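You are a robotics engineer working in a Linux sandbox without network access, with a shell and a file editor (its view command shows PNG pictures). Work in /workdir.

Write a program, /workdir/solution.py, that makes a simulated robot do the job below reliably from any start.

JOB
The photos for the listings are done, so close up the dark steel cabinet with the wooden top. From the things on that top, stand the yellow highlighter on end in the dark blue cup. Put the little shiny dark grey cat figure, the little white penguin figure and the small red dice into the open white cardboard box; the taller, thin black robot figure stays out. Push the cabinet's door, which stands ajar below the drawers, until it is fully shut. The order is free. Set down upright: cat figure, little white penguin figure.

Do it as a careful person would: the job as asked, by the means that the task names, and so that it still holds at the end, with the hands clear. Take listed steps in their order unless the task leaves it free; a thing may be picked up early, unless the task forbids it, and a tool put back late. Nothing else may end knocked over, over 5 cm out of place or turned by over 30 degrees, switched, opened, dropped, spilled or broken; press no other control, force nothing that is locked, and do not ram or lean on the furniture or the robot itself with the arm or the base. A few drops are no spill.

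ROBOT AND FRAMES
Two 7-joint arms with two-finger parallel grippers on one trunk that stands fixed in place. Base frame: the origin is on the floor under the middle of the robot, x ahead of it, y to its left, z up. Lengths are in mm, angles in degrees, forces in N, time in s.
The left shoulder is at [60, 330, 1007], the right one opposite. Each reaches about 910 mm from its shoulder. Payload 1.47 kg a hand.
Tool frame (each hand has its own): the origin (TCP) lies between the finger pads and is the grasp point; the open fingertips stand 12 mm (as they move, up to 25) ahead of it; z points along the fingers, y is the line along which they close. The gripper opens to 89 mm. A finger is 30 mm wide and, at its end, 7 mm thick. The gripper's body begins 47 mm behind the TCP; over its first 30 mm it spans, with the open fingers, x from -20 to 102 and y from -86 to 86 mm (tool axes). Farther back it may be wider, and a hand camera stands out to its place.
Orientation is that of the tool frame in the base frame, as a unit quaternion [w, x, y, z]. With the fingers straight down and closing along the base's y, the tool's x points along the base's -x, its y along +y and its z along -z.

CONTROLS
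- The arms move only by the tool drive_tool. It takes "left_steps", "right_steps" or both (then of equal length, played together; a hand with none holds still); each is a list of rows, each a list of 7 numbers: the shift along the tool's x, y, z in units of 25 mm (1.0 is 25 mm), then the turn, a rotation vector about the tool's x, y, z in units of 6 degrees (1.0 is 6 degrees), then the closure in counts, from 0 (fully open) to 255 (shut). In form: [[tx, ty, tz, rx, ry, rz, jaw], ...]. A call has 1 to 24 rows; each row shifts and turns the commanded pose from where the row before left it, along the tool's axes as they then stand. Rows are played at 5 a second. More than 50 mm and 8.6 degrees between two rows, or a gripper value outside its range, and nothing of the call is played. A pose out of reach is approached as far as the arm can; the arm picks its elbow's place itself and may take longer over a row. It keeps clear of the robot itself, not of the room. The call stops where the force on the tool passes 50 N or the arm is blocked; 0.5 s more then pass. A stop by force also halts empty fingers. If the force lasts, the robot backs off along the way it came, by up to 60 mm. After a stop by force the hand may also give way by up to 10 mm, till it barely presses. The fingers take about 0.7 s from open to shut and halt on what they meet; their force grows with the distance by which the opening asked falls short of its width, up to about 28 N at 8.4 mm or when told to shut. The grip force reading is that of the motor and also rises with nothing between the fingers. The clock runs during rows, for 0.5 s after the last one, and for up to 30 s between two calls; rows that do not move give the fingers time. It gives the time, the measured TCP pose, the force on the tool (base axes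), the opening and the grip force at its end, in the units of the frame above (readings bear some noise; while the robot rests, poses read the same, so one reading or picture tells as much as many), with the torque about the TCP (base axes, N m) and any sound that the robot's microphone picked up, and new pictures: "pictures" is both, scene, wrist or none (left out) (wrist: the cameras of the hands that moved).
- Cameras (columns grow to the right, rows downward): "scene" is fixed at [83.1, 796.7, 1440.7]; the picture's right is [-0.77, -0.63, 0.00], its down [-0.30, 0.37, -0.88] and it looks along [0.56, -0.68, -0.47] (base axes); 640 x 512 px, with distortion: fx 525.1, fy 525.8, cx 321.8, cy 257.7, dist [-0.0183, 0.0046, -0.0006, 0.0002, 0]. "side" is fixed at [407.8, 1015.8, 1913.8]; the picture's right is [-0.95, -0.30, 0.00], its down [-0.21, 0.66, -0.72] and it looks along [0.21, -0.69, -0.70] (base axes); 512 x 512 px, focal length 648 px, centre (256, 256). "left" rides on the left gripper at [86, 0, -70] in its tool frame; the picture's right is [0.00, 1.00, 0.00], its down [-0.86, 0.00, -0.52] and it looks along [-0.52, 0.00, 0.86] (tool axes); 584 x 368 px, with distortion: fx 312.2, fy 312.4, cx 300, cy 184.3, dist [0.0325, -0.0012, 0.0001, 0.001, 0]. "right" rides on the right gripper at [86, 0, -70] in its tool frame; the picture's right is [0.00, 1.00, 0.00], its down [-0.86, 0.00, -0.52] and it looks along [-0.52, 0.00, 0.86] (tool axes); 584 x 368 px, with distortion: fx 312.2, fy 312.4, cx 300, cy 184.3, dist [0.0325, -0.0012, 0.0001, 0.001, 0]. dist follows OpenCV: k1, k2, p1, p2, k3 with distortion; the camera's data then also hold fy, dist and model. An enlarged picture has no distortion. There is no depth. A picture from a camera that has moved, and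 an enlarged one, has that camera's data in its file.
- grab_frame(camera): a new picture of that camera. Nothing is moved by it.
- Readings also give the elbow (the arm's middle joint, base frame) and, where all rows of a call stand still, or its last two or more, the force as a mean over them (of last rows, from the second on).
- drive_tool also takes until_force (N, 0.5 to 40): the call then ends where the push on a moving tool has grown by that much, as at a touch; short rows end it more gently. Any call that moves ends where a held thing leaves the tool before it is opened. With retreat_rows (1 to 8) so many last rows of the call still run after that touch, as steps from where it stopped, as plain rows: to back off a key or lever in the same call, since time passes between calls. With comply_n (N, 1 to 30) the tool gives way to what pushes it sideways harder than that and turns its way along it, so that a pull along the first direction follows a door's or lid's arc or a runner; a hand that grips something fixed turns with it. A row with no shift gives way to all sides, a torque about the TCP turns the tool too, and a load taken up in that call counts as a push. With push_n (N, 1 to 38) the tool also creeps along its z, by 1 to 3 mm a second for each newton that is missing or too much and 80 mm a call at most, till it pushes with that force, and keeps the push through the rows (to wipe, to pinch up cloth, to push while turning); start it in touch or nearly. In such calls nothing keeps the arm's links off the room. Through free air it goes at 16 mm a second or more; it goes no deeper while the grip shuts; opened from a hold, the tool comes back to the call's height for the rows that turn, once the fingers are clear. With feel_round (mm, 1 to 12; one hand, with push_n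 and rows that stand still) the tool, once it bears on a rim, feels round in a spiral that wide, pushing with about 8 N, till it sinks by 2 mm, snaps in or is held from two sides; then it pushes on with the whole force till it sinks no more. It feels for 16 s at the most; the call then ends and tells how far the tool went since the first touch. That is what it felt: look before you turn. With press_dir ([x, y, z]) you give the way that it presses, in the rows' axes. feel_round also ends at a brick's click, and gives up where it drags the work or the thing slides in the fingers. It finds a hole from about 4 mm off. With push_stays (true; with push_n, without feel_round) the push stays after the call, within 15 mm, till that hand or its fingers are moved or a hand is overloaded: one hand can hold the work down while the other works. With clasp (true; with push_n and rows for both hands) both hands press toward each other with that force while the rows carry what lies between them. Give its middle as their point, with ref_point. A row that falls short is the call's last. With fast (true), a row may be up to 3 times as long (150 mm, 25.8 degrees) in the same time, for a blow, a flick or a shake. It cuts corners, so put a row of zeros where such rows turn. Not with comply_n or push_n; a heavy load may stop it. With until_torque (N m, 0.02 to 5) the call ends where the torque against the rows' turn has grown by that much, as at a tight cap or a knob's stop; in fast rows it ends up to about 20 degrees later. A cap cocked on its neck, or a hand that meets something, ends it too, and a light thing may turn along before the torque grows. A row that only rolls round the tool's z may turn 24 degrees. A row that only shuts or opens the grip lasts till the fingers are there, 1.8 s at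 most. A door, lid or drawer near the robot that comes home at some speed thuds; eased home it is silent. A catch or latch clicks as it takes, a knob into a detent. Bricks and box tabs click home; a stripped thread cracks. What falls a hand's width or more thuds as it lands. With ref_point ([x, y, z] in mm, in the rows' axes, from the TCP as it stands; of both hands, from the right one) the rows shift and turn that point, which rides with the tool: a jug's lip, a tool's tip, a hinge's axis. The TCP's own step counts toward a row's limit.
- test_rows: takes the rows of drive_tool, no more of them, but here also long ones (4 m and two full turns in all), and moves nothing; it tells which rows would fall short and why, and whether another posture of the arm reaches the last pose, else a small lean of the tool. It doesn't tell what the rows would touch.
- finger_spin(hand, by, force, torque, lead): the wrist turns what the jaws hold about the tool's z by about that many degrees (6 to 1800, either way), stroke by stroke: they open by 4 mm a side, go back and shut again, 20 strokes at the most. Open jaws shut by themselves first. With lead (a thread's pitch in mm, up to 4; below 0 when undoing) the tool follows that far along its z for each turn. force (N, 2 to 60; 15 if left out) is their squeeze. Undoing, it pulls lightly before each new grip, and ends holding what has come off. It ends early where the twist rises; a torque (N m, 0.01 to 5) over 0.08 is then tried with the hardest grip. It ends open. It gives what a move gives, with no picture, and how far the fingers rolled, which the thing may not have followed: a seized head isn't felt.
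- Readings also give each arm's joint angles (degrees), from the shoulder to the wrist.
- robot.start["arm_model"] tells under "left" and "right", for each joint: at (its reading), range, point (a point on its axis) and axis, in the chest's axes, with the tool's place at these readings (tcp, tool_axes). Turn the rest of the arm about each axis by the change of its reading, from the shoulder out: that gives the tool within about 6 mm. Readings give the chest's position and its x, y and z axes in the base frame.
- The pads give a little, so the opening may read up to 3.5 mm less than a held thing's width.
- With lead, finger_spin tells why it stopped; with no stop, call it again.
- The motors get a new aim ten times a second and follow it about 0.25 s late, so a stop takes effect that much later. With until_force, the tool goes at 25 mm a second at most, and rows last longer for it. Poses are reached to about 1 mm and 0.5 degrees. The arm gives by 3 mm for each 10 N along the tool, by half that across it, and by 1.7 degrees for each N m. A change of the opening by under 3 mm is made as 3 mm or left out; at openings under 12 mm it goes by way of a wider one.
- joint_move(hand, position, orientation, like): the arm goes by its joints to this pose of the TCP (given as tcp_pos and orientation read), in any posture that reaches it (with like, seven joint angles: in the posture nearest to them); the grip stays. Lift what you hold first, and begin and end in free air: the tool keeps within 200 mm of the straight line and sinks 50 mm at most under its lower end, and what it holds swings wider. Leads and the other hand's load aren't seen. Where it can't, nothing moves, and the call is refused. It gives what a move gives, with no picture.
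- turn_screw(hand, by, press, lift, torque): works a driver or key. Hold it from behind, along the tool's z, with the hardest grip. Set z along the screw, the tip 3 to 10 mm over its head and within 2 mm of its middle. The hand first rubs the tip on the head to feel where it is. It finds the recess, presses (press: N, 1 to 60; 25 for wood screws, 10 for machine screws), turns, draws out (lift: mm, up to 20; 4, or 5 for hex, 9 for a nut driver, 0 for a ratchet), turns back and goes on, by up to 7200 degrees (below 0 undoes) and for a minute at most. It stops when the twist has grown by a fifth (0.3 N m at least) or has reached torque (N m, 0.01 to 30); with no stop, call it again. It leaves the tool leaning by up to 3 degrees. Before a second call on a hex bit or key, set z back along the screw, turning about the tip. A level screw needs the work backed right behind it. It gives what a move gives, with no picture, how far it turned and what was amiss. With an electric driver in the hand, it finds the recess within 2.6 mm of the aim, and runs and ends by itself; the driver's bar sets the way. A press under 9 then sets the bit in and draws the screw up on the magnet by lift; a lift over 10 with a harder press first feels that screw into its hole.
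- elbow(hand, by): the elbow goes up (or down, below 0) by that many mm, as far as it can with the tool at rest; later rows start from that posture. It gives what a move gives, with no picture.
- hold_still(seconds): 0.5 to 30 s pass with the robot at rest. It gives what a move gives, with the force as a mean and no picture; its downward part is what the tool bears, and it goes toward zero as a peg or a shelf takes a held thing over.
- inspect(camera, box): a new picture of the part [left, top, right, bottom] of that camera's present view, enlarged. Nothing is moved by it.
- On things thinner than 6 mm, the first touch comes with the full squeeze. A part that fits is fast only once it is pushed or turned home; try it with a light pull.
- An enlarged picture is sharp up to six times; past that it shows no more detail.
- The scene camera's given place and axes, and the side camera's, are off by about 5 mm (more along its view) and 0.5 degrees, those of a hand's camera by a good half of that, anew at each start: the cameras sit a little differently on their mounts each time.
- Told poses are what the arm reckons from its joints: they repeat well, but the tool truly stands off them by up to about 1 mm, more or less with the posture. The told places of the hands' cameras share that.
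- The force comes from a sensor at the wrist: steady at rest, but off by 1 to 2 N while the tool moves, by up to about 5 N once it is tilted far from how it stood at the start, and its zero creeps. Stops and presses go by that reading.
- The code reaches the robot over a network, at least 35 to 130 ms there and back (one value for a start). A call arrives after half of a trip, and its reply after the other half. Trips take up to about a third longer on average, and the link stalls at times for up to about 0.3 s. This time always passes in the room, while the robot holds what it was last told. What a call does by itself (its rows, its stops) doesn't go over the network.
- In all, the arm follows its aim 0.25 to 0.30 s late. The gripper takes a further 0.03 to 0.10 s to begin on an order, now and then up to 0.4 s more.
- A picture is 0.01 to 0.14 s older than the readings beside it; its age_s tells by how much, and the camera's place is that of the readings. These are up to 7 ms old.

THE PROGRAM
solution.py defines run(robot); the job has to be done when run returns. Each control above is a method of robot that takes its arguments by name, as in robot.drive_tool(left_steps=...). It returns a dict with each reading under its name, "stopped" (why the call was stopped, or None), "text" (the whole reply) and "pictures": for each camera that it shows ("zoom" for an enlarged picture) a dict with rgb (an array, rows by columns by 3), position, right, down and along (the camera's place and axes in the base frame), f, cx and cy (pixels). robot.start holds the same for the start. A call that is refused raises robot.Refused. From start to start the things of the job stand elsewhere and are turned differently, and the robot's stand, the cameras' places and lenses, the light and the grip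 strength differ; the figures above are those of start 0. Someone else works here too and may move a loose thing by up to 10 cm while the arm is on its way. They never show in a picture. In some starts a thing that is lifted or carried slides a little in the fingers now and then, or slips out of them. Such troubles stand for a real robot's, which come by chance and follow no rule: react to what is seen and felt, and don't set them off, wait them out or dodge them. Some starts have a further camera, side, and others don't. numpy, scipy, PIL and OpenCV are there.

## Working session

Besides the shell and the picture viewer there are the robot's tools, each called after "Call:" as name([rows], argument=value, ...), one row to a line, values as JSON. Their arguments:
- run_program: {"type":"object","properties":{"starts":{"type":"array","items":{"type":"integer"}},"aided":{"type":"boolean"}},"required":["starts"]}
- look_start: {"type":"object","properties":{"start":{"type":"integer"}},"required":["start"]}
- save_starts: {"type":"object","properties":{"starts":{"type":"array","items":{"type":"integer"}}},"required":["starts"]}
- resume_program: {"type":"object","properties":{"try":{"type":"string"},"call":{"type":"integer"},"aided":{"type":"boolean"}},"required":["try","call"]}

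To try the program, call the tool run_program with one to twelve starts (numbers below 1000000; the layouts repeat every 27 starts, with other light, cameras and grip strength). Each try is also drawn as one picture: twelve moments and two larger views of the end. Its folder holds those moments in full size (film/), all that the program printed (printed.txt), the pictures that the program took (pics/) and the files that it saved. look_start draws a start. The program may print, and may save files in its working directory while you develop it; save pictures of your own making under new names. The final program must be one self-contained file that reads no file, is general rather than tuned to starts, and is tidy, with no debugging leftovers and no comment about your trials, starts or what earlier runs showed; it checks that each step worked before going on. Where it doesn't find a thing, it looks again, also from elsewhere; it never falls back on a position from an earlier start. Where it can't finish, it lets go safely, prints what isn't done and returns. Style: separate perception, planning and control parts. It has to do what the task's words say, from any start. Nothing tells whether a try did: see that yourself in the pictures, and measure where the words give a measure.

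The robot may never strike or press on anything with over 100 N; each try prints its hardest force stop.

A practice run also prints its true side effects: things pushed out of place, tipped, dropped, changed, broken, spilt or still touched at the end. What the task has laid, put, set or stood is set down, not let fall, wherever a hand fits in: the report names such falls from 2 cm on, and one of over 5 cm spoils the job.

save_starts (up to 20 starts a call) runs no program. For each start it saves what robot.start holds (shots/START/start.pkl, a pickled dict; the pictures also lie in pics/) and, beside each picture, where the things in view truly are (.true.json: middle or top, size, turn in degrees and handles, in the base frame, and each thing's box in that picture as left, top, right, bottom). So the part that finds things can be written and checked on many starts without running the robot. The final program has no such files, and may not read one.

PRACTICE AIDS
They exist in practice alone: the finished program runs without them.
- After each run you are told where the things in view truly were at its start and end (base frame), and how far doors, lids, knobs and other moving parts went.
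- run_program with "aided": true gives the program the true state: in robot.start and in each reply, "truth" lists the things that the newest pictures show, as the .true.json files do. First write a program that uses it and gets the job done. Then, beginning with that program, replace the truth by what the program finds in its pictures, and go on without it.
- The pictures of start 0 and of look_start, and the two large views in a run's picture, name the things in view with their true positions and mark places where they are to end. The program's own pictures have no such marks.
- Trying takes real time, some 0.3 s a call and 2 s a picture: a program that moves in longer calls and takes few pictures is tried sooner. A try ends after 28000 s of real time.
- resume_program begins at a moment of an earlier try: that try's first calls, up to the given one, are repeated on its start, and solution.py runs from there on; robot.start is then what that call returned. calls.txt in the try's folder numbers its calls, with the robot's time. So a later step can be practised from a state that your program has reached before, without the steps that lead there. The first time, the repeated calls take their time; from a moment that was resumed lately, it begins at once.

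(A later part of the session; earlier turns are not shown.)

View /workdir/start0/pics/000_scene.png

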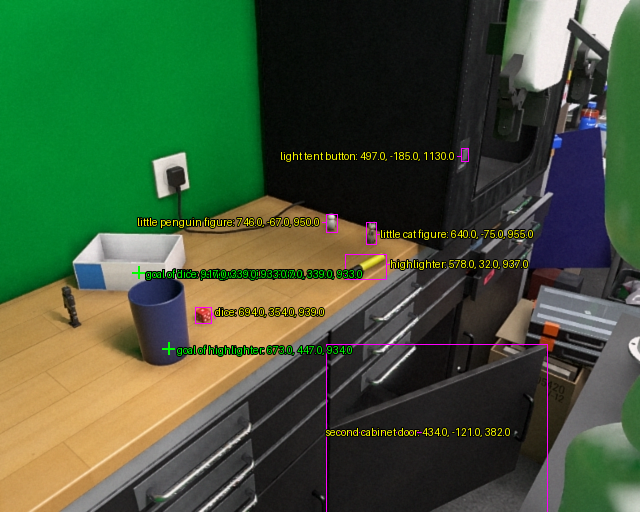

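View /workdir/start0/pics/000_side.png

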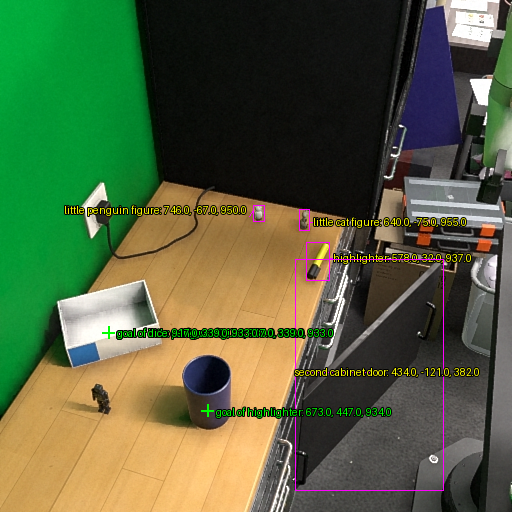

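```bash
cd /workdir && cat tab.py && python3 tab.py && ls v runs runs/*
```

```text
import json,glob,pickle
for s in range(40):
    th={}
    for f in glob.glob(f'shots/{s}/pics/*.true.json'):
        for t in json.load(open(f))['things']: th[t['name']]=t
    d=pickle.load(open(f'shots/{s}/start.pkl','rb'))
    print('==',s, list(d['pictures']), d['left_tcp_pos'], d['right_tcp_pos'], d['chest position'], d['pictures']['scene']['position'])
    for n,t in th.items():
        print('   ',n[:14].ljust(14),t.get('centre',t.get('top')),t.get('size',''),t.get('yaw',''),t.get('tilt',''),t.get('pivot',''),t.get('now',''),t.get('handles',''))
== 0 ['scene', 'right', 'left', 'side'] [302.2, 107.2, 1279.2] [287.0, -143.4, 1287.1] [0.1, -0.0, 1007.1] [  83.1  796.7 1440.7]
    highlighter    [578.0, 32.0, 937.0] [99.0, 22.0, 16.0] 84.0 14   
    pen cup        [673.0, 447.0, 934.0] [50.0, 50.0] 20.0    
    little cat fig [640.0, -75.0, 955.0] [23.0, 20.0, 50.0] -118.0 0   
    open white box [917.0, 339.0, 933.0] [140.0, 90.0] -143.0    
    little penguin [746.0, -67.0, 950.0] [25.0, 17.0, 39.0] 51.0 0   
    dice           [694.0, 354.0, 939.0] [19.0, 19.0, 19.0] 93.0 0   
    second cabinet [434.0, -121.0, 382.0]    [559.0, 170.0, 0.0] 25.0 [[285.0, -348.0, 395.0]]
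    light tent but [497.0, -185.0, 1130.0]     -0.0 [[495.0, -185.0, 1130.0]]
== 1 ['scene', 'right', 'left', 'side'] [313.1, 68.9, 1239.1] [343.9, -187.2, 1217.5] [-0.1, -0.0, 1007.0] [ 417.6 1016.4 1701.2]
    highlighter    [686.0, -37.0, 937.0] [99.0, 22.0, 16.0] -141.0 14   
    pen cup        [595.0, 149.0, 934.0] [50.0, 50.0] -107.0    
    little cat fig [598.0, 12.0, 955.0] [23.0, 20.0, 50.0] -135.0 0   
    open white box [944.0, 197.0, 933.0] [140.0, 90.0] -180.0    
    little penguin [727.0, -168.0, 950.0] [25.0, 17.0, 39.0] -8.0 0   
    dice           [717.0, 155.0, 939.0] [19.0, 19.0, 19.0] -79.0 0   
    second cabinet [434.0, -221.0, 382.0]    [559.0, 70.0, 0.0] 25.0 [[285.0, -448.0, 395.0]]
    light tent but [497.0, -285.0, 1130.0]     -0.0 [[495.0, -285.0, 1130.0]]
    brush cup      [595.0, 149.0, 985.0] [80.0, 78.0, 110.0] -107.0 0   
    turntable butt [560.0, -465.0, 988.0]     -0.0 [[558.0, -465.0, 988.0]]
== 2 ['scene', 'right', 'left', 'side'] [186.4, 710.3, 1225.1] [318.7, 31.4, 1181.1] [0.0, -0.1, 1006.9] [-207.   956.2 1552.7]
    highlighter    [345.0, 637.0, 937.0] [99.0, 22.0, 16.0] 169.0 14   
    pen cup        [159.0, 675.0, 934.0] [50.0, 50.0] -171.0    
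    little cat fig [546.0, 473.0, 955.0] [23.0, 20.0, 50.0] 74.0 0   
    open white box [399.0, 817.0, 933.0] [140.0, 90.0] 99.0    
    little penguin [440.0, 646.0, 950.0] [25.0, 17.0, 39.0] -79.0 0   
    dice           [278.0, 590.0, 939.0] [19.0, 19.0, 19.0] -70.0 0   
    second cabinet [357.0, 186.0, 382.0]    [240.0, 480.0, 0.0] 25.0 [[413.0, -79.0, 395.0]]
    light tent but [447.0, 186.0, 1130.0]     -0.0 [[446.0, 184.0, 1130.0]]
    brush cup      [159.0, 675.0, 985.0] [80.0, 78.0, 110.0] -171.0 0   
    little robot f [211.0, 920.0, 968.0] [34.0, 14.0, 75.0] -135.0 0   
    turntable butt [619.0, 103.0, 988.0]     -0.0 [[618.0, 102.0, 988.0]]
    open box       [399.0, 817.0, 960.0] [170.0, 120.0, 60.0] 99.0 0   
    turntable plat [686.0, 170.0, 1020.0]    [686.0, 170.0, 1018.0] -0.0 
    light tent plu [578.0, 791.0, 1060.0] [36.0, 40.0, 43.0] -45.0 90   
    third cabinet  [119.0, 817.0, 813.0]     0.0 [[-8.0, 690.0, 828.0]]
    photo turntabl [686.0, 170.0, 975.0] [190.0, 185.0, 75.0] -45.0 0   
== 3 ['scene', 'right', 'left', 'side'] [262.1, 381.4, 1272.3] [319.4, 21.9, 1180.4] [-0.2, -0.1, 1006.9] [-122.2  832.9 1661.6]
    highlighter    [477.0, 639.0, 937.0] [99.0, 22.0, 16.0] 37.0 14   
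    little cat fig [619.0, 612.0, 955.0] [23.0, 20.0, 50.0] 48.0 0   
    open white box [389.0, 760.0, 933.0] [140.0, 90.0] 53.0    
    little penguin [558.0, 550.0, 950.0] [25.0, 17.0, 39.0] -87.0 0   
    dice           [348.0, 584.0, 939.0] [19.0, 19.0, 19.0] 32.0 0   
    second cabinet [392.0, 292.0, 382.0]    [275.0, 586.0, 0.0] 25.0 [[448.0, 27.0, 395.0]]
    light tent but [483.0, 292.0, 1130.0]     -0.0 [[481.0, 290.0, 1130.0]]
    turntable butt [654.0, 209.0, 988.0]     -0.0 [[653.0, 208.0, 988.0]]
== 4 ['scene', 'right', 'left', 'side'] [378.7, 100.1, 1214.0] [289.4, -137.3, 1295.8] [0.0, 0.0, 1007.1] [ 130.4  683.3 1432.5]
    highlighter    [643.0, -29.0, 937.0] [99.0, 22.0, 16.0] -165.0 14   
    pen cup        [847.0, 296.0, 934.0] [50.0, 50.0] -103.0    
    little cat fig [724.0, -124.0, 955.0] [23.0, 20.0, 50.0] 22.0 0   
    open white box [812.0, 109.0, 933.0] [140.0, 90.0] 169.0    
    little penguin [616.0, -128.0, 950.0] [25.0, 17.0, 39.0] -11.0 0   
    dice           [682.0, 294.0, 939.0] [19.0, 19.0, 19.0] 170.0 0   
    second cabinet [484.0, -171.0, 382.0]    [609.0, 120.0, 0.0] 25.0 [[335.0, -398.0, 395.0]]
    light tent but [547.0, -235.0, 1130.0]     -0.0 [[545.0, -235.0, 1130.0]]
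== 5 ['scene', 'right', 'left', 'side'] [265.4, 288.1, 1309.9] [327.0, -329.9, 1229.6] [0.1, 0.0, 1006.9] [-260.6 1199.1 1459.3]
    highlighter    [406.0, 635.0, 937.0] [99.0, 22.0, 16.0] 30.0 14   
    pen cup        [267.0, 703.0, 934.0] [50.0, 50.0] 25.0    
    little cat fig [499.0, 682.0, 955.0] [23.0, 20.0, 50.0] -40.0 0   
    open white box [316.0, 883.0, 933.0] [140.0, 90.0] 111.0    
    little penguin [415.0, 436.0, 950.0] [25.0, 17.0, 39.0] 89.0 0   
    dice           [371.0, 726.0, 939.0] [19.0, 19.0, 19.0] 111.0 0   
    second cabinet [357.0, 257.0, 382.0]    [240.0, 551.0, 0.0] 25.0 [[413.0, -9.0, 395.0]]
    light tent but [448.0, 257.0, 1130.0]     -0.0 [[446.0, 255.0, 1130.0]]
== 6 ['scene', 'right', 'left', 'side'] [320.2, 0.5, 1225.5] [293.4, -358.3, 1288.3] [0.1, 0.0, 1006.8] [ 234.4  517.1 1546.3]
    highlighter    [583.0, -244.0, 937.0] [99.0, 22.0, 16.0] -86.0 14   
    pen cup        [850.0, -77.0, 934.0] [50.0, 50.0] -158.0    
    little cat fig [754.0, -365.0, 955.0] [23.0, 20.0, 50.0] 47.0 0   
    open white box [804.0, 89.0, 933.0] [140.0, 90.0] 86.0    
    little penguin [647.0, -284.0, 950.0] [25.0, 17.0, 39.0] -132.0 0   
    dice           [712.0, -92.0, 939.0] [19.0, 19.0, 19.0] -55.0 0   
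    second cabinet [434.0, -421.0, 382.0]    [559.0, -130.0, 0.0] 25.0 [[285.0, -648.0, 395.0]]
    light tent but [497.0, -485.0, 1130.0]     -0.0 [[495.0, -485.0, 1130.0]]
== 7 ['scene', 'right', 'left', 'side'] [312.8, 69.9, 1271.6] [341.3, -192.0, 1264.2] [-0.1, 0.1, 1007.1] [ 348.   450.3 1742.7]
    highlighter    [647.0, -155.0, 937.0] [99.0, 22.0, 16.0] 1.0 14   
    pen cup        [665.0, 218.0, 934.0] [50.0, 50.0] -76.0    
    little cat fig [702.0, -5.0, 955.0] [23.0, 20.0, 50.0] -137.0 0   
    open white box [902.0, 187.0, 933.0] [140.0, 90.0] 115.0    
    little penguin [769.0, -167.0, 950.0] [25.0, 17.0, 39.0] -99.0 0   
    dice           [766.0, 174.0, 939.0] [19.0, 19.0, 19.0] -56.0 0   
    second cabinet [434.0, -221.0, 382.0]    [559.0, 70.0, 0.0] 25.0 [[285.0, -448.0, 395.0]]
    light tent but [497.0, -285.0, 1130.0]     -0.0 [[495.0, -285.0, 1130.0]]
    turntable butt [560.0, -465.0, 988.0]     -0.0 [[558.0, -465.0, 988.0]]
== 8 ['scene', 'right', 'left', 'side'] [531.2, 56.7, 1181.0] [270.0, -283.5, 1260.4] [-0.0, -0.0, 1007.0] [ 384.6  971.3 1698.2]
    highlighter    [552.0, -250.0, 937.0] [99.0, 22.0, 16.0] -49.0 14   
    pen cup        [636.0, 187.0, 934.0] [50.0, 50.0] 128.0    
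    little cat fig [656.0, -150.0, 955.0] [23.0, 20.0, 50.0] -174.0 0   
    open white box [849.0, 5.0, 933.0] [140.0, 90.0] 146.0    
    little penguin [651.0, -322.0, 950.0] [25.0, 17.0, 39.0] 151.0 0   
    dice           [535.0, 81.0, 939.0] [19.0, 19.0, 19.0] 103.0 0   
    second cabinet [384.0, -371.0, 382.0]    [509.0, -80.0, 0.0] 25.0 [[235.0, -598.0, 395.0]]
    brush cup      [636.0, 187.0, 985.0] [80.0, 78.0, 110.0] 128.0 0   
    little robot f [800.0, 250.0, 968.0] [34.0, 14.0, 75.0] 180.0 0   
    open box       [849.0, 5.0, 960.0] [170.0, 120.0, 60.0] 146.0 0   
    third cabinet  [663.0, 243.0, 813.0]     0.0 [[482.0, 243.0, 828.0]]
== 9 ['scene', 'right', 'left', 'side'] [260.6, 382.3, 1219.1] [320.5, 1.2, 1254.8] [-0.0, 0.1, 1007.1] [-245.8  630.7 1618.8]
    highlighter    [467.0, 491.0, 937.0] [99.0, 22.0, 16.0] -152.0 14   
    pen cup        [333.0, 798.0, 934.0] [50.0, 50.0] 125.0    
    little cat fig [593.0, 507.0, 955.0] [23.0, 20.0, 50.0] -6.0 0   
    open white box [419.0, 643.0, 933.0] [140.0, 90.0] -160.0    
    little penguin [275.0, 546.0, 950.0] [25.0, 17.0, 39.0] 66.0 0   
    dice           [315.0, 705.0, 939.0] [19.0, 19.0, 19.0] -19.0 0   
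    second cabinet [393.0, 222.0, 382.0]    [275.0, 515.0, 0.0] 25.0 [[448.0, -44.0, 395.0]]
    light tent but [483.0, 221.0, 1130.0]     -0.0 [[481.0, 220.0, 1130.0]]
    open box       [419.0, 643.0, 960.0] [170.0, 120.0, 60.0] -160.0 0   
    turntable butt [654.0, 138.0, 988.0]     -0.0 [[653.0, 137.0, 988.0]]
== 10 ['scene', 'right', 'left', 'side'] [318.7, 32.3, 1214.0] [324.1, -219.9, 1269.5] [-0.1, 0.3, 1006.9] [ 239.   589.6 1441.5]
    highlighter    [581.0, -75.0, 937.0] [99.0, 22.0, 16.0] 72.0 14   
    pen cup        [604.0, 71.0, 934.0] [50.0, 50.0] 88.0    
    little cat fig [724.0, -48.0, 955.0] [23.0, 20.0, 50.0] -137.0 0   
    open white box [840.0, 72.0, 933.0] [140.0, 90.0] -28.0    
    little penguin [756.0, -279.0, 950.0] [25.0, 17.0, 39.0] -35.0 0   
    dice           [678.0, 116.0, 939.0] [19.0, 19.0, 19.0] 166.0 0   
    second cabinet [434.0, -321.0, 382.0]    [559.0, -30.0, 0.0] 25.0 [[285.0, -548.0, 395.0]]
    light tent but [497.0, -385.0, 1130.0]     -0.0 [[495.0, -385.0, 1130.0]]
    brush cup      [604.0, 71.0, 985.0] [80.0, 78.0, 110.0] 88.0 0   
== 11 ['scene', 'right', 'left', 'side'] [531.9, 53.3, 1180.5] [313.8, -234.3, 1242.8] [0.2, 0.1, 1007.1] [ 479.9 1074.8 2146.6]
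    highlighter    [627.0, -97.0, 937.0] [99.0, 22.0, 16.0] 11.0 14   
    pen cup        [621.0, 100.0, 934.0] [50.0, 50.0] 74.0    
    little cat fig [629.0, -292.0, 955.0] [23.0, 20.0, 50.0] 180.0 0   
    open white box [815.0, 116.0, 933.0] [140.0, 90.0] 22.0    
    little penguin [723.0, -178.0, 950.0] [25.0, 17.0, 39.0] -141.0 0   
    dice           [827.0, -118.0, 939.0] [19.0, 19.0, 19.0] -5.0 0   
    second cabinet [434.0, -321.0, 382.0]    [559.0, -30.0, 0.0] 25.0 [[285.0, -548.0, 395.0]]
    brush cup      [621.0, 100.0, 985.0] [80.0, 78.0, 110.0] 74.0 0   
    open box       [815.0, 116.0, 960.0] [170.0, 120.0, 60.0] 22.0 0   
== 12 ['scene', 'right', 'left', 'side'] [320.2, 13.1, 1220.0] [300.7, -250.5, 1262.1] [-0.0, -0.2, 1007.1] [  71.9  847.4 1619.7]
    highlighter    [529.0, -134.0, 937.0] [99.0, 22.0, 16.0] -110.0 14   
    pen cup        [657.0, -106.0, 934.0] [50.0, 50.0] 139.0    
    little cat fig [802.0, -308.0, 955.0] [23.0, 20.0, 50.0] 14.0 0   
    little penguin [555.0, -337.0, 950.0] [25.0, 17.0, 39.0] -130.0 0   
    dice           [714.0, 38.0, 939.0] [19.0, 19.0, 19.0] 21.0 0   
    second cabinet [384.0, -371.0, 382.0]    [509.0, -80.0, 0.0] 25.0 [[235.0, -598.0, 395.0]]
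    light tent but [447.0, -435.0, 1130.0]     -0.0 [[445.0, -435.0, 1130.0]]
    brush cup      [657.0, -106.0, 985.0] [80.0, 78.0, 110.0] 139.0 0   
== 13 ['scene', 'right', 'left', 'side'] [399.7, 541.3, 1233.7] [312.6, -235.9, 1252.4] [0.0, -0.0, 1007.0] [ 250.2  412.5 2295.7]
    highlighter    [726.0, -14.0, 937.0] [99.0, 22.0, 16.0] 139.0 14   
    pen cup        [700.0, 242.0, 934.0] [50.0, 50.0] 137.0    
    little cat fig [760.0, -272.0, 955.0] [23.0, 20.0, 50.0] -160.0 0   
    open white box [921.0, 92.0, 933.0] [140.0, 90.0] -4.0    
    little penguin [706.0, -95.0, 950.0] [25.0, 17.0, 39.0] 149.0 0   
    dice           [704.0, 138.0, 939.0] [19.0, 19.0, 19.0] -121.0 0   
    second cabinet [434.0, -321.0, 382.0]    [559.0, -30.0, 0.0] 25.0 [[285.0, -548.0, 395.0]]
    light tent but [497.0, -385.0, 1130.0]     -0.0 [[495.0, -385.0, 1130.0]]
== 14 ['scene', 'right', 'left', 'side'] [346.1, 182.7, 1224.0] [348.9, -178.4, 1243.5] [-0.0, 0.1, 1007.2] [ 188.9  756.  1426.9]
    highlighter    [653.0, 23.0, 937.0] [99.0, 22.0, 16.0] 173.0 14   
    pen cup        [711.0, 342.0, 934.0] [50.0, 50.0] -98.0    
    little cat fig [856.0, -79.0, 955.0] [23.0, 20.0, 50.0] -156.0 0   
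    open white box [908.0, 258.0, 933.0] [140.0, 90.0] 140.0    
    little penguin [720.0, 122.0, 950.0] [25.0, 17.0, 39.0] -115.0 0   
    dice           [861.0, 34.0, 939.0] [19.0, 19.0, 19.0] 87.0 0   
    second cabinet [484.0, -171.0, 382.0]    [609.0, 120.0, 0.0] 25.0 [[335.0, -398.0, 395.0]]
    light tent but [547.0, -235.0, 1130.0]     -0.0 [[545.0, -235.0, 1130.0]]
== 15 ['scene', 'right', 'left', 'side'] [319.8, -19.3, 1227.8] [348.5, -412.8, 1245.0] [-0.2, -0.0, 1007.0] [ 672.3  655.7 1454.6]
    highlighter    [727.0, -379.0, 937.0] [99.0, 22.0, 16.0] 157.0 14   
    little cat fig [767.0, -168.0, 955.0] [23.0, 20.0, 50.0] 114.0 0   
    open white box [786.0, -6.0, 933.0] [140.0, 90.0] 96.0    
    little penguin [774.0, -270.0, 950.0] [25.0, 17.0, 39.0] -70.0 0   
    dice           [820.0, -207.0, 939.0] [19.0, 19.0, 19.0] 2.0 0   
    second cabinet [434.0, -421.0, 382.0]    [559.0, -130.0, 0.0] 25.0 [[285.0, -648.0, 395.0]]
    light tent but [497.0, -485.0, 1130.0]     -0.0 [[495.0, -485.0, 1130.0]]
    turntable butt [560.0, -665.0, 988.0]     -0.0 [[558.0, -665.0, 988.0]]
    brush cup      [636.0, 170.0, 985.0] [80.0, 78.0, 110.0] -169.0 0   
== 16 ['scene', 'right', 'left', 'side'] [347.2, 437.2, 1244.6] [320.3, 8.0, 1181.0] [0.1, -0.1, 1007.1] [-296.6  794.9 1546.9]
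    highlighter    [305.0, 577.0, 937.0] [99.0, 22.0, 16.0] -156.0 14   
    little cat fig [378.0, 545.0, 955.0] [23.0, 20.0, 50.0] -2.0 0   
    open white box [428.0, 835.0, 933.0] [140.0, 90.0] -43.0    
    little penguin [419.0, 577.0, 950.0] [25.0, 17.0, 39.0] 28.0 0   
    dice           [362.0, 769.0, 939.0] [19.0, 19.0, 19.0] -159.0 0   
    second cabinet [393.0, 222.0, 382.0]    [275.0, 515.0, 0.0] 25.0 [[448.0, -44.0, 395.0]]
    light tent but [483.0, 221.0, 1130.0]     -0.0 [[481.0, 220.0, 1130.0]]
    brush cup      [208.0, 666.0, 985.0] [80.0, 78.0, 110.0] 18.0 0   
    turntable butt [654.0, 138.0, 988.0]     -0.0 [[653.0, 137.0, 988.0]]
== 17 ['scene', 'right', 'left', 'side'] [299.6, 113.6, 1277.7] [371.7, -122.0, 1235.3] [-0.1, -0.1, 1007.2] [ 516.5  634.8 1662.4]
    highlighter    [771.0, 41.0, 937.0] [99.0, 22.0, 16.0] -99.0 14   
    pen cup        [654.0, 305.0, 934.0] [50.0, 50.0] 110.0    
    little cat fig [694.0, 104.0, 955.0] [23.0, 20.0, 50.0] -173.0 0   
    open white box [922.0, 257.0, 933.0] [140.0, 90.0] 68.0    
    little penguin [690.0, -96.0, 950.0] [25.0, 17.0, 39.0] 23.0 0   
    dice           [759.0, 236.0, 939.0] [19.0, 19.0, 19.0] -52.0 0   
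    second cabinet [484.0, -171.0, 382.0]    [609.0, 120.0, 0.0] 25.0 [[335.0, -398.0, 395.0]]
    light tent but [547.0, -235.0, 1130.0]     -0.0 [[545.0, -235.0, 1130.0]]
== 18 ['scene', 'right', 'left', 'side'] [308.6, 86.8, 1291.5] [329.8, -210.8, 1215.4] [0.0, 0.1, 1007.1] [ 405.3  748.8 1513.6]
< truncated lines 193-223 >
    open white box [906.0, 88.0, 933.0] [140.0, 90.0] -170.0    
    little penguin [648.0, -179.0, 950.0] [25.0, 17.0, 39.0] 91.0 0   
    dice           [833.0, -98.0, 939.0] [19.0, 19.0, 19.0] -72.0 0   
    second cabinet [434.0, -321.0, 382.0]    [559.0, -30.0, 0.0] 25.0 [[285.0, -548.0, 395.0]]
    light tent but [497.0, -385.0, 1130.0]     -0.0 [[495.0, -385.0, 1130.0]]
    brush cup      [651.0, 163.0, 985.0] [80.0, 78.0, 110.0] -88.0 0   
== 22 ['scene', 'right', 'left', 'side'] [332.6, 207.1, 1267.0] [369.9, -129.5, 1224.4] [-0.1, 0.1, 1007.0] [ 285.2  621.8 1734.2]
    highlighter    [652.0, 41.0, 937.0] [99.0, 22.0, 16.0] -27.0 14   
    pen cup        [685.0, 458.0, 934.0] [50.0, 50.0] -110.0    
    little cat fig [853.0, 7.0, 955.0] [23.0, 20.0, 50.0] 32.0 0   
    open white box [927.0, 295.0, 933.0] [140.0, 90.0] 45.0    
    little penguin [779.0, 142.0, 950.0] [25.0, 17.0, 39.0] 88.0 0   
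    dice           [741.0, 337.0, 939.0] [19.0, 19.0, 19.0] -134.0 0   
    second cabinet [434.0, -121.0, 382.0]    [559.0, 170.0, 0.0] 25.0 [[285.0, -348.0, 395.0]]
    light tent but [497.0, -185.0, 1130.0]     -0.0 [[495.0, -185.0, 1130.0]]
    turntable butt [560.0, -365.0, 988.0]     -0.0 [[558.0, -365.0, 988.0]]
    turntable plat [655.0, -365.0, 1020.0]    [655.0, -365.0, 1018.0] -0.0 
    photo turntabl [655.0, -365.0, 975.0] [190.0, 185.0, 75.0] -90.0 0   
== 23 ['scene', 'right', 'left', 'side'] [321.2, 460.0, 1253.1] [315.6, 54.7, 1221.7] [0.1, -0.1, 1007.0] [-314.9  748.9 1527.9]
    highlighter    [463.0, 502.0, 937.0] [99.0, 22.0, 16.0] 39.0 14   
    little cat fig [450.0, 562.0, 955.0] [23.0, 20.0, 50.0] -36.0 0   
    open white box [318.0, 755.0, 933.0] [140.0, 90.0] -92.0    
    little penguin [384.0, 452.0, 950.0] [25.0, 17.0, 39.0] -106.0 0   
    dice           [353.0, 536.0, 939.0] [19.0, 19.0, 19.0] 171.0 0   
    second cabinet [392.0, 222.0, 382.0]    [275.0, 516.0, 0.0] 25.0 [[448.0, -44.0, 395.0]]
    light tent but [483.0, 221.0, 1130.0]     -0.0 [[481.0, 220.0, 1130.0]]
    brush cup      [173.0, 663.0, 985.0] [80.0, 78.0, 110.0] -120.0 0   
    turntable butt [654.0, 138.0, 988.0]     -0.0 [[653.0, 137.0, 988.0]]
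    open box       [318.0, 755.0, 960.0] [170.0, 120.0, 60.0] -92.0 0   
== 24 ['scene', 'right', 'left', 'side'] [298.3, 501.7, 1238.9] [327.1, -214.5, 1240.5] [-0.1, -0.3, 1006.8] [ 498.1  895.6 2051.9]
    highlighter    [844.0, 66.0, 937.0] [99.0, 22.0, 16.0] -91.0 14   
    pen cup        [747.0, 31.0, 934.0] [50.0, 50.0] 36.0    
    little cat fig [626.0, -105.0, 955.0] [23.0, 20.0, 50.0] 11.0 0   
    open white box [868.0, 244.0, 933.0] [140.0, 90.0] 123.0    
    little penguin [588.0, -141.0, 950.0] [25.0, 17.0, 39.0] 86.0 0   
    dice           [665.0, 189.0, 939.0] [19.0, 19.0, 19.0] -156.0 0   
    second cabinet [434.0, -171.0, 382.0]    [559.0, 120.0, 0.0] 25.0 [[285.0, -398.0, 395.0]]
    light tent but [497.0, -235.0, 1130.0]     -0.0 [[495.0, -235.0, 1130.0]]
    turntable plat [655.0, -415.0, 1020.0]    [655.0, -415.0, 1018.0] -0.0 
== 25 ['scene', 'right', 'left', 'side'] [270.9, 282.4, 1254.2] [320.0, 17.4, 1181.7] [0.1, 0.1, 1006.9] [-321.1  918.  1421.5]
    highlighter    [374.0, 619.0, 937.0] [99.0, 22.0, 16.0] 48.0 14   
    pen cup        [325.0, 898.0, 934.0] [50.0, 50.0] -78.0    
    little cat fig [590.0, 648.0, 955.0] [23.0, 20.0, 50.0] 95.0 0   
    open white box [452.0, 747.0, 933.0] [140.0, 90.0] 127.0    
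    little penguin [434.0, 619.0, 950.0] [25.0, 17.0, 39.0] 106.0 0   
    dice           [258.0, 829.0, 939.0] [19.0, 19.0, 19.0] -129.0 0   
    second cabinet [392.0, 363.0, 382.0]    [275.0, 657.0, 0.0] 25.0 [[448.0, 97.0, 395.0]]
    light tent but [483.0, 362.0, 1130.0]     -0.0 [[481.0, 361.0, 1130.0]]
== 26 ['scene', 'right', 'left', 'side'] [312.3, 72.4, 1246.5] [292.0, -131.9, 1277.9] [-0.2, -0.1, 1006.9] [ 311.9  708.3 1609.4]
    highlighter    [630.0, -63.0, 937.0] [99.0, 22.0, 16.0] 121.0 14   
    pen cup        [598.0, 378.0, 934.0] [50.0, 50.0] 100.0    
    little cat fig [695.0, -141.0, 955.0] [23.0, 20.0, 50.0] 138.0 0   
    open white box [777.0, 222.0, 933.0] [140.0, 90.0] -11.0    
    little penguin [761.0, -160.0, 950.0] [25.0, 17.0, 39.0] -12.0 0   
    dice           [592.0, 72.0, 939.0] [19.0, 19.0, 19.0] -45.0 0   
    second cabinet [434.0, -221.0, 382.0]    [559.0, 70.0, 0.0] 25.0 [[285.0, -448.0, 395.0]]
    light tent but [497.0, -285.0, 1130.0]     -0.0 [[495.0, -285.0, 1130.0]]
== 27 ['scene', 'right', 'left', 'side'] [340.9, 192.8, 1262.7] [307.6, -89.2, 1280.7] [0.0, 0.1, 1006.9] [ 389.2  633.4 1760.1]
    highlighter    [578.0, 32.0, 937.0] [99.0, 22.0, 16.0] 84.0 14   
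    pen cup        [673.0, 447.0, 934.0] [50.0, 50.0] 20.0    
    little cat fig [640.0, -75.0, 955.0] [23.0, 20.0, 50.0] -118.0 0   
    open white box [917.0, 339.0, 933.0] [140.0, 90.0] -143.0    
    little penguin [746.0, -67.0, 950.0] [25.0, 17.0, 39.0] 51.0 0   
    dice           [694.0, 354.0, 939.0] [19.0, 19.0, 19.0] 93.0 0   
    second cabinet [434.0, -121.0, 382.0]    [559.0, 170.0, 0.0] 25.0 [[285.0, -348.0, 395.0]]
    light tent but [497.0, -185.0, 1130.0]     -0.0 [[495.0, -185.0, 1130.0]]
== 28 ['scene', 'right', 'left', 'side'] [299.5, 114.4, 1300.1] [343.3, -186.4, 1277.1] [-0.0, -0.2, 1007.1] [ 212.6  709.8 1404.8]
    highlighter    [686.0, -37.0, 937.0] [99.0, 22.0, 16.0] -141.0 14   
    pen cup        [595.0, 149.0, 934.0] [50.0, 50.0] -107.0    
    little cat fig [598.0, 13.0, 955.0] [23.0, 20.0, 50.0] -135.0 0   
    open white box [944.0, 197.0, 933.0] [140.0, 90.0] -180.0    
    little penguin [727.0, -167.0, 950.0] [25.0, 17.0, 39.0] -8.0 0   
    dice           [717.0, 155.0, 939.0] [19.0, 19.0, 19.0] -79.0 0   
    second cabinet [434.0, -221.0, 382.0]    [559.0, 70.0, 0.0] 25.0 [[285.0, -448.0, 395.0]]
    light tent but [497.0, -285.0, 1130.0]     -0.0 [[495.0, -285.0, 1130.0]]
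    brush cup      [595.0, 149.0, 985.0] [80.0, 78.0, 110.0] -107.0 0   
== 29 ['scene', 'right', 'left', 'side'] [288.3, 425.8, 1224.8] [320.5, 7.0, 1250.7] [0.1, -0.1, 1007.0] [-112.3  734.8 1746.9]
    highlighter    [345.0, 637.0, 937.0] [99.0, 22.0, 16.0] 169.0 14   
    pen cup        [159.0, 675.0, 934.0] [50.0, 50.0] -171.0    
    little cat fig [546.0, 473.0, 955.0] [23.0, 20.0, 50.0] 74.0 0   
    open white box [399.0, 817.0, 933.0] [140.0, 90.0] 99.0    
    little penguin [440.0, 646.0, 950.0] [25.0, 17.0, 39.0] -79.0 0   
    dice           [278.0, 590.0, 939.0] [19.0, 19.0, 19.0] -70.0 0   
    second cabinet [357.0, 186.0, 382.0]    [240.0, 480.0, 0.0] 25.0 [[413.0, -79.0, 395.0]]
    light tent but [447.0, 186.0, 1130.0]     -0.0 [[446.0, 184.0, 1130.0]]
    brush cup      [159.0, 675.0, 985.0] [80.0, 78.0, 110.0] -171.0 0   
    turntable butt [619.0, 103.0, 988.0]     -0.0 [[618.0, 102.0, 988.0]]
== 30 ['scene', 'right', 'left', 'side'] [289.8, 360.9, 1260.3] [319.8, 8.0, 1181.2] [0.2, -0.1, 1007.0] [-161.5  842.6 1628.5]
    highlighter    [477.0, 639.0, 937.0] [99.0, 22.0, 16.0] 37.0 14   
    little cat fig [619.0, 612.0, 955.0] [23.0, 20.0, 50.0] 48.0 0   
    open white box [390.0, 760.0, 933.0] [140.0, 90.0] 52.0    
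    little penguin [558.0, 550.0, 950.0] [25.0, 17.0, 39.0] -87.0 0   
    dice           [348.0, 584.0, 939.0] [19.0, 19.0, 19.0] 32.0 0   
    second cabinet [393.0, 292.0, 382.0]    [275.0, 586.0, 0.0] 25.0 [[448.0, 27.0, 395.0]]
    light tent but [483.0, 292.0, 1130.0]     -0.0 [[481.0, 290.0, 1130.0]]
== 31 ['scene', 'right', 'left', 'side'] [367.4, 136.3, 1235.1] [340.3, -194.7, 1201.8] [0.1, -0.1, 1007.0] [ 405.7  701.2 1557.1]
    highlighter    [643.0, -29.0, 937.0] [99.0, 22.0, 16.0] -165.0 14   
    pen cup        [847.0, 296.0, 934.0] [50.0, 50.0] -103.0    
    little cat fig [724.0, -124.0, 955.0] [23.0, 20.0, 50.0] 22.0 0   
    open white box [812.0, 109.0, 933.0] [140.0, 90.0] 169.0    
    little penguin [616.0, -128.0, 950.0] [25.0, 17.0, 39.0] -11.0 0   
    dice           [682.0, 294.0, 939.0] [19.0, 19.0, 19.0] 170.0 0   
    second cabinet [484.0, -171.0, 382.0]    [609.0, 120.0, 0.0] 25.0 [[335.0, -398.0, 395.0]]
    light tent but [547.0, -235.0, 1130.0]     -0.0 [[545.0, -235.0, 1130.0]]
== 32 ['scene', 'right', 'left', 'side'] [313.5, 454.6, 1234.4] [326.9, -330.3, 1229.7] [-0.0, 0.1, 1007.1] [-281.7 1110.  1552.6]
    highlighter    [406.0, 635.0, 937.0] [99.0, 22.0, 16.0] 30.0 14   
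    pen cup        [267.0, 703.0, 934.0] [50.0, 50.0] 25.0    
    little cat fig [499.0, 682.0, 955.0] [23.0, 20.0, 50.0] -40.0 0   
    open white box [316.0, 883.0, 933.0] [140.0, 90.0] 111.0    
    little penguin [415.0, 436.0, 950.0] [25.0, 17.0, 39.0] 89.0 0   
    dice           [371.0, 726.0, 939.0] [19.0, 19.0, 19.0] 111.0 0   
    second cabinet [357.0, 257.0, 382.0]    [240.0, 551.0, 0.0] 25.0 [[413.0, -9.0, 395.0]]
    light tent but [449.0, 259.0, 1130.0]     -0.0 [[447.0, 258.0, 1130.0]]
    brush cup      [267.0, 703.0, 985.0] [80.0, 78.0, 110.0] 25.0 0   
== 33 ['scene', 'right', 'left', 'side'] [319.6, 13.9, 1203.9] [274.6, -279.2, 1225.8] [0.0, 0.1, 1006.9] [ 501.   796.9 1836.2]
    highlighter    [583.0, -244.0, 937.0] [99.0, 22.0, 16.0] -86.0 14   
    pen cup        [850.0, -77.0, 934.0] [50.0, 50.0] -158.0    
    little cat fig [753.0, -365.0, 955.0] [23.0, 20.0, 50.0] 47.0 0   
    open white box [804.0, 89.0, 933.0] [140.0, 90.0] 86.0    
    little penguin [647.0, -284.0, 950.0] [25.0, 17.0, 39.0] -132.0 0   
    dice           [712.0, -92.0, 939.0] [19.0, 19.0, 19.0] -55.0 0   
    second cabinet [434.0, -421.0, 382.0]    [559.0, -130.0, 0.0] 25.0 [[285.0, -648.0, 395.0]]
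    light tent but [497.0, -485.0, 1130.0]     -0.0 [[495.0, -485.0, 1130.0]]
== 34 ['scene', 'right', 'left', 'side'] [377.4, 104.0, 1216.6] [288.7, -138.6, 1277.1] [0.1, -0.1, 1006.9] [ 451.1  676.1 1580.3]
    highlighter    [647.0, -155.0, 937.0] [99.0, 22.0, 16.0] 1.0 14   
    pen cup        [665.0, 218.0, 934.0] [50.0, 50.0] -76.0    
    little cat fig [702.0, -5.0, 955.0] [23.0, 20.0, 50.0] -137.0 0   
    open white box [902.0, 187.0, 933.0] [140.0, 90.0] 115.0    
    little penguin [769.0, -167.0, 950.0] [25.0, 17.0, 39.0] -99.0 0   
    dice           [766.0, 174.0, 939.0] [19.0, 19.0, 19.0] -56.0 0   
    second cabinet [434.0, -221.0, 382.0]    [559.0, 70.0, 0.0] 25.0 [[285.0, -448.0, 395.0]]
    brush cup      [665.0, 218.0, 985.0] [80.0, 78.0, 110.0] -76.0 0   
== 35 ['scene', 'right', 'left', 'side'] [389.0, 47.4, 1290.4] [308.5, -241.2, 1280.7] [-0.1, 0.1, 1006.9] [ 530.8  452.8 1752.2]
    highlighter    [552.0, -250.0, 937.0] [99.0, 22.0, 16.0] -49.0 14   
    pen cup        [636.0, 187.0, 934.0] [50.0, 50.0] 128.0    
    little cat fig [656.0, -150.0, 955.0] [23.0, 20.0, 50.0] -174.0 0   
    open white box [849.0, 5.0, 933.0] [140.0, 90.0] 146.0    
    little penguin [651.0, -322.0, 950.0] [25.0, 17.0, 39.0] 151.0 0   
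    dice           [535.0, 81.0, 939.0] [19.0, 19.0, 19.0] 103.0 0   
    second cabinet [384.0, -371.0, 382.0]    [509.0, -80.0, 0.0] 25.0 [[235.0, -598.0, 395.0]]
    light tent but [447.0, -435.0, 1130.0]     -0.0 [[445.0, -435.0, 1130.0]]
    brush cup      [636.0, 187.0, 985.0] [80.0, 78.0, 110.0] 128.0 0   
== 36 ['scene', 'right', 'left', 'side'] [266.4, 288.2, 1259.3] [318.6, 40.5, 1181.1] [-0.0, 0.2, 1006.9] [-359.3  826.2 1386.5]
    highlighter    [467.0, 491.0, 937.0] [99.0, 22.0, 16.0] -152.0 14   
    pen cup        [333.0, 798.0, 934.0] [50.0, 50.0] 125.0    
    little cat fig [593.0, 507.0, 955.0] [23.0, 20.0, 50.0] -6.0 0   
    open white box [418.0, 644.0, 933.0] [140.0, 90.0] -160.0    
    little penguin [275.0, 547.0, 950.0] [25.0, 17.0, 39.0] 66.0 0   
    dice           [315.0, 705.0, 939.0] [19.0, 19.0, 19.0] -19.0 0   
    second cabinet [392.0, 222.0, 382.0]    [275.0, 516.0, 0.0] 25.0 [[448.0, -44.0, 395.0]]
    light tent but [483.0, 221.0, 1130.0]     -0.0 [[481.0, 220.0, 1130.0]]
    turntable butt [654.0, 138.0, 988.0]     -0.0 [[653.0, 137.0, 988.0]]
== 37 ['scene', 'right', 'left', 'side'] [460.8, 42.5, 1248.1] [370.5, -333.6, 1221.6] [-0.0, 0.1, 1007.0] [ 402.   449.7 1658.5]
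    highlighter    [581.0, -76.0, 937.0] [99.0, 22.0, 16.0] 72.0 14   
    pen cup        [604.0, 71.0, 934.0] [50.0, 50.0] 88.0    
    little cat fig [724.0, -49.0, 955.0] [23.0, 20.0, 50.0] -137.0 0   
    open white box [840.0, 72.0, 933.0] [140.0, 90.0] -28.0    
    little penguin [756.0, -280.0, 950.0] [25.0, 17.0, 39.0] -35.0 0   
    dice           [678.0, 116.0, 939.0] [19.0, 19.0, 19.0] 166.0 0   
    second cabinet [434.0, -321.0, 382.0]    [559.0, -30.0, 0.0] 25.0 [[285.0, -548.0, 395.0]]
    light tent but [497.0, -385.0, 1130.0]     -0.0 [[495.0, -385.0, 1130.0]]
    brush cup      [604.0, 71.0, 985.0] [80.0, 78.0, 110.0] 88.0 0   
    turntable butt [560.0, -565.0, 988.0]     -0.0 [[558.0, -565.0, 988.0]]
    turntable plat [655.0, -565.0, 1020.0]    [655.0, -565.0, 1018.0] -0.0 
    photo turntabl [655.0, -565.0, 975.0] [190.0, 185.0, 75.0] -90.0 0   
== 38 ['scene', 'right', 'left', 'side'] [460.4, 48.6, 1241.9] [278.5, -275.5, 1259.0] [-0.0, -0.1, 1007.0] [ 406.7  595.8 1540.8]
    highlighter    [627.0, -97.0, 937.0] [99.0, 22.0, 16.0] 11.0 14   
    pen cup        [621.0, 100.0, 934.0] [50.0, 50.0] 74.0    
    little cat fig [629.0, -292.0, 955.0] [23.0, 20.0, 50.0] 180.0 0   
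    open white box [815.0, 116.0, 933.0] [140.0, 90.0] 22.0    
    little penguin [723.0, -178.0, 950.0] [25.0, 17.0, 39.0] -141.0 0   
    dice           [827.0, -118.0, 939.0] [19.0, 19.0, 19.0] -5.0 0   
    second cabinet [434.0, -321.0, 382.0]    [559.0, -30.0, 0.0] 25.0 [[285.0, -548.0, 395.0]]
    light tent but [497.0, -385.0, 1130.0]     -0.0 [[495.0, -385.0, 1130.0]]
    brush cup      [621.0, 100.0, 985.0] [80.0, 78.0, 110.0] 74.0 0   
== 39 ['scene', 'right', 'left', 'side'] [319.1, 28.9, 1180.9] [304.1, -246.1, 1216.6] [0.0, -0.1, 1007.1] [ 452.   705.  1913.7]
    highlighter    [529.0, -134.0, 937.0] [99.0, 22.0, 16.0] -110.0 14   
    pen cup        [657.0, -106.0, 934.0] [50.0, 50.0] 139.0    
    little cat fig [802.0, -309.0, 955.0] [23.0, 20.0, 50.0] 14.0 0   
    open white box [841.0, 42.0, 933.0] [140.0, 90.0] 48.0    
    little penguin [555.0, -337.0, 950.0] [25.0, 17.0, 39.0] -131.0 0   
    dice           [714.0, 38.0, 939.0] [19.0, 19.0, 19.0] 21.0 0   
    second cabinet [384.0, -371.0, 382.0]    [509.0, -80.0, 0.0] 25.0 [[235.0, -598.0, 395.0]]
    light tent but [447.0, -435.0, 1130.0]     -0.0 [[445.0, -435.0, 1130.0]]
    brush cup      [657.0, -106.0, 985.0] [80.0, 78.0, 110.0] 139.0 0   
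runs:
003_start0
004_start0
005_start0
006_start0

runs/003_start0:
calls.txt
film
film.png
log.pkl
pics
printed.txt
solution.py

runs/004_start0:
calls.txt
film
film.png
log.pkl
pics
printed.txt
solution.py

runs/005_start0:
film
film.png
pics
printed.txt
solution.py

runs/006_start0:
calls.txt
film
film.png
log.pkl
pics
printed.txt
solution.py

v:
a.png
b.png
c.png
```

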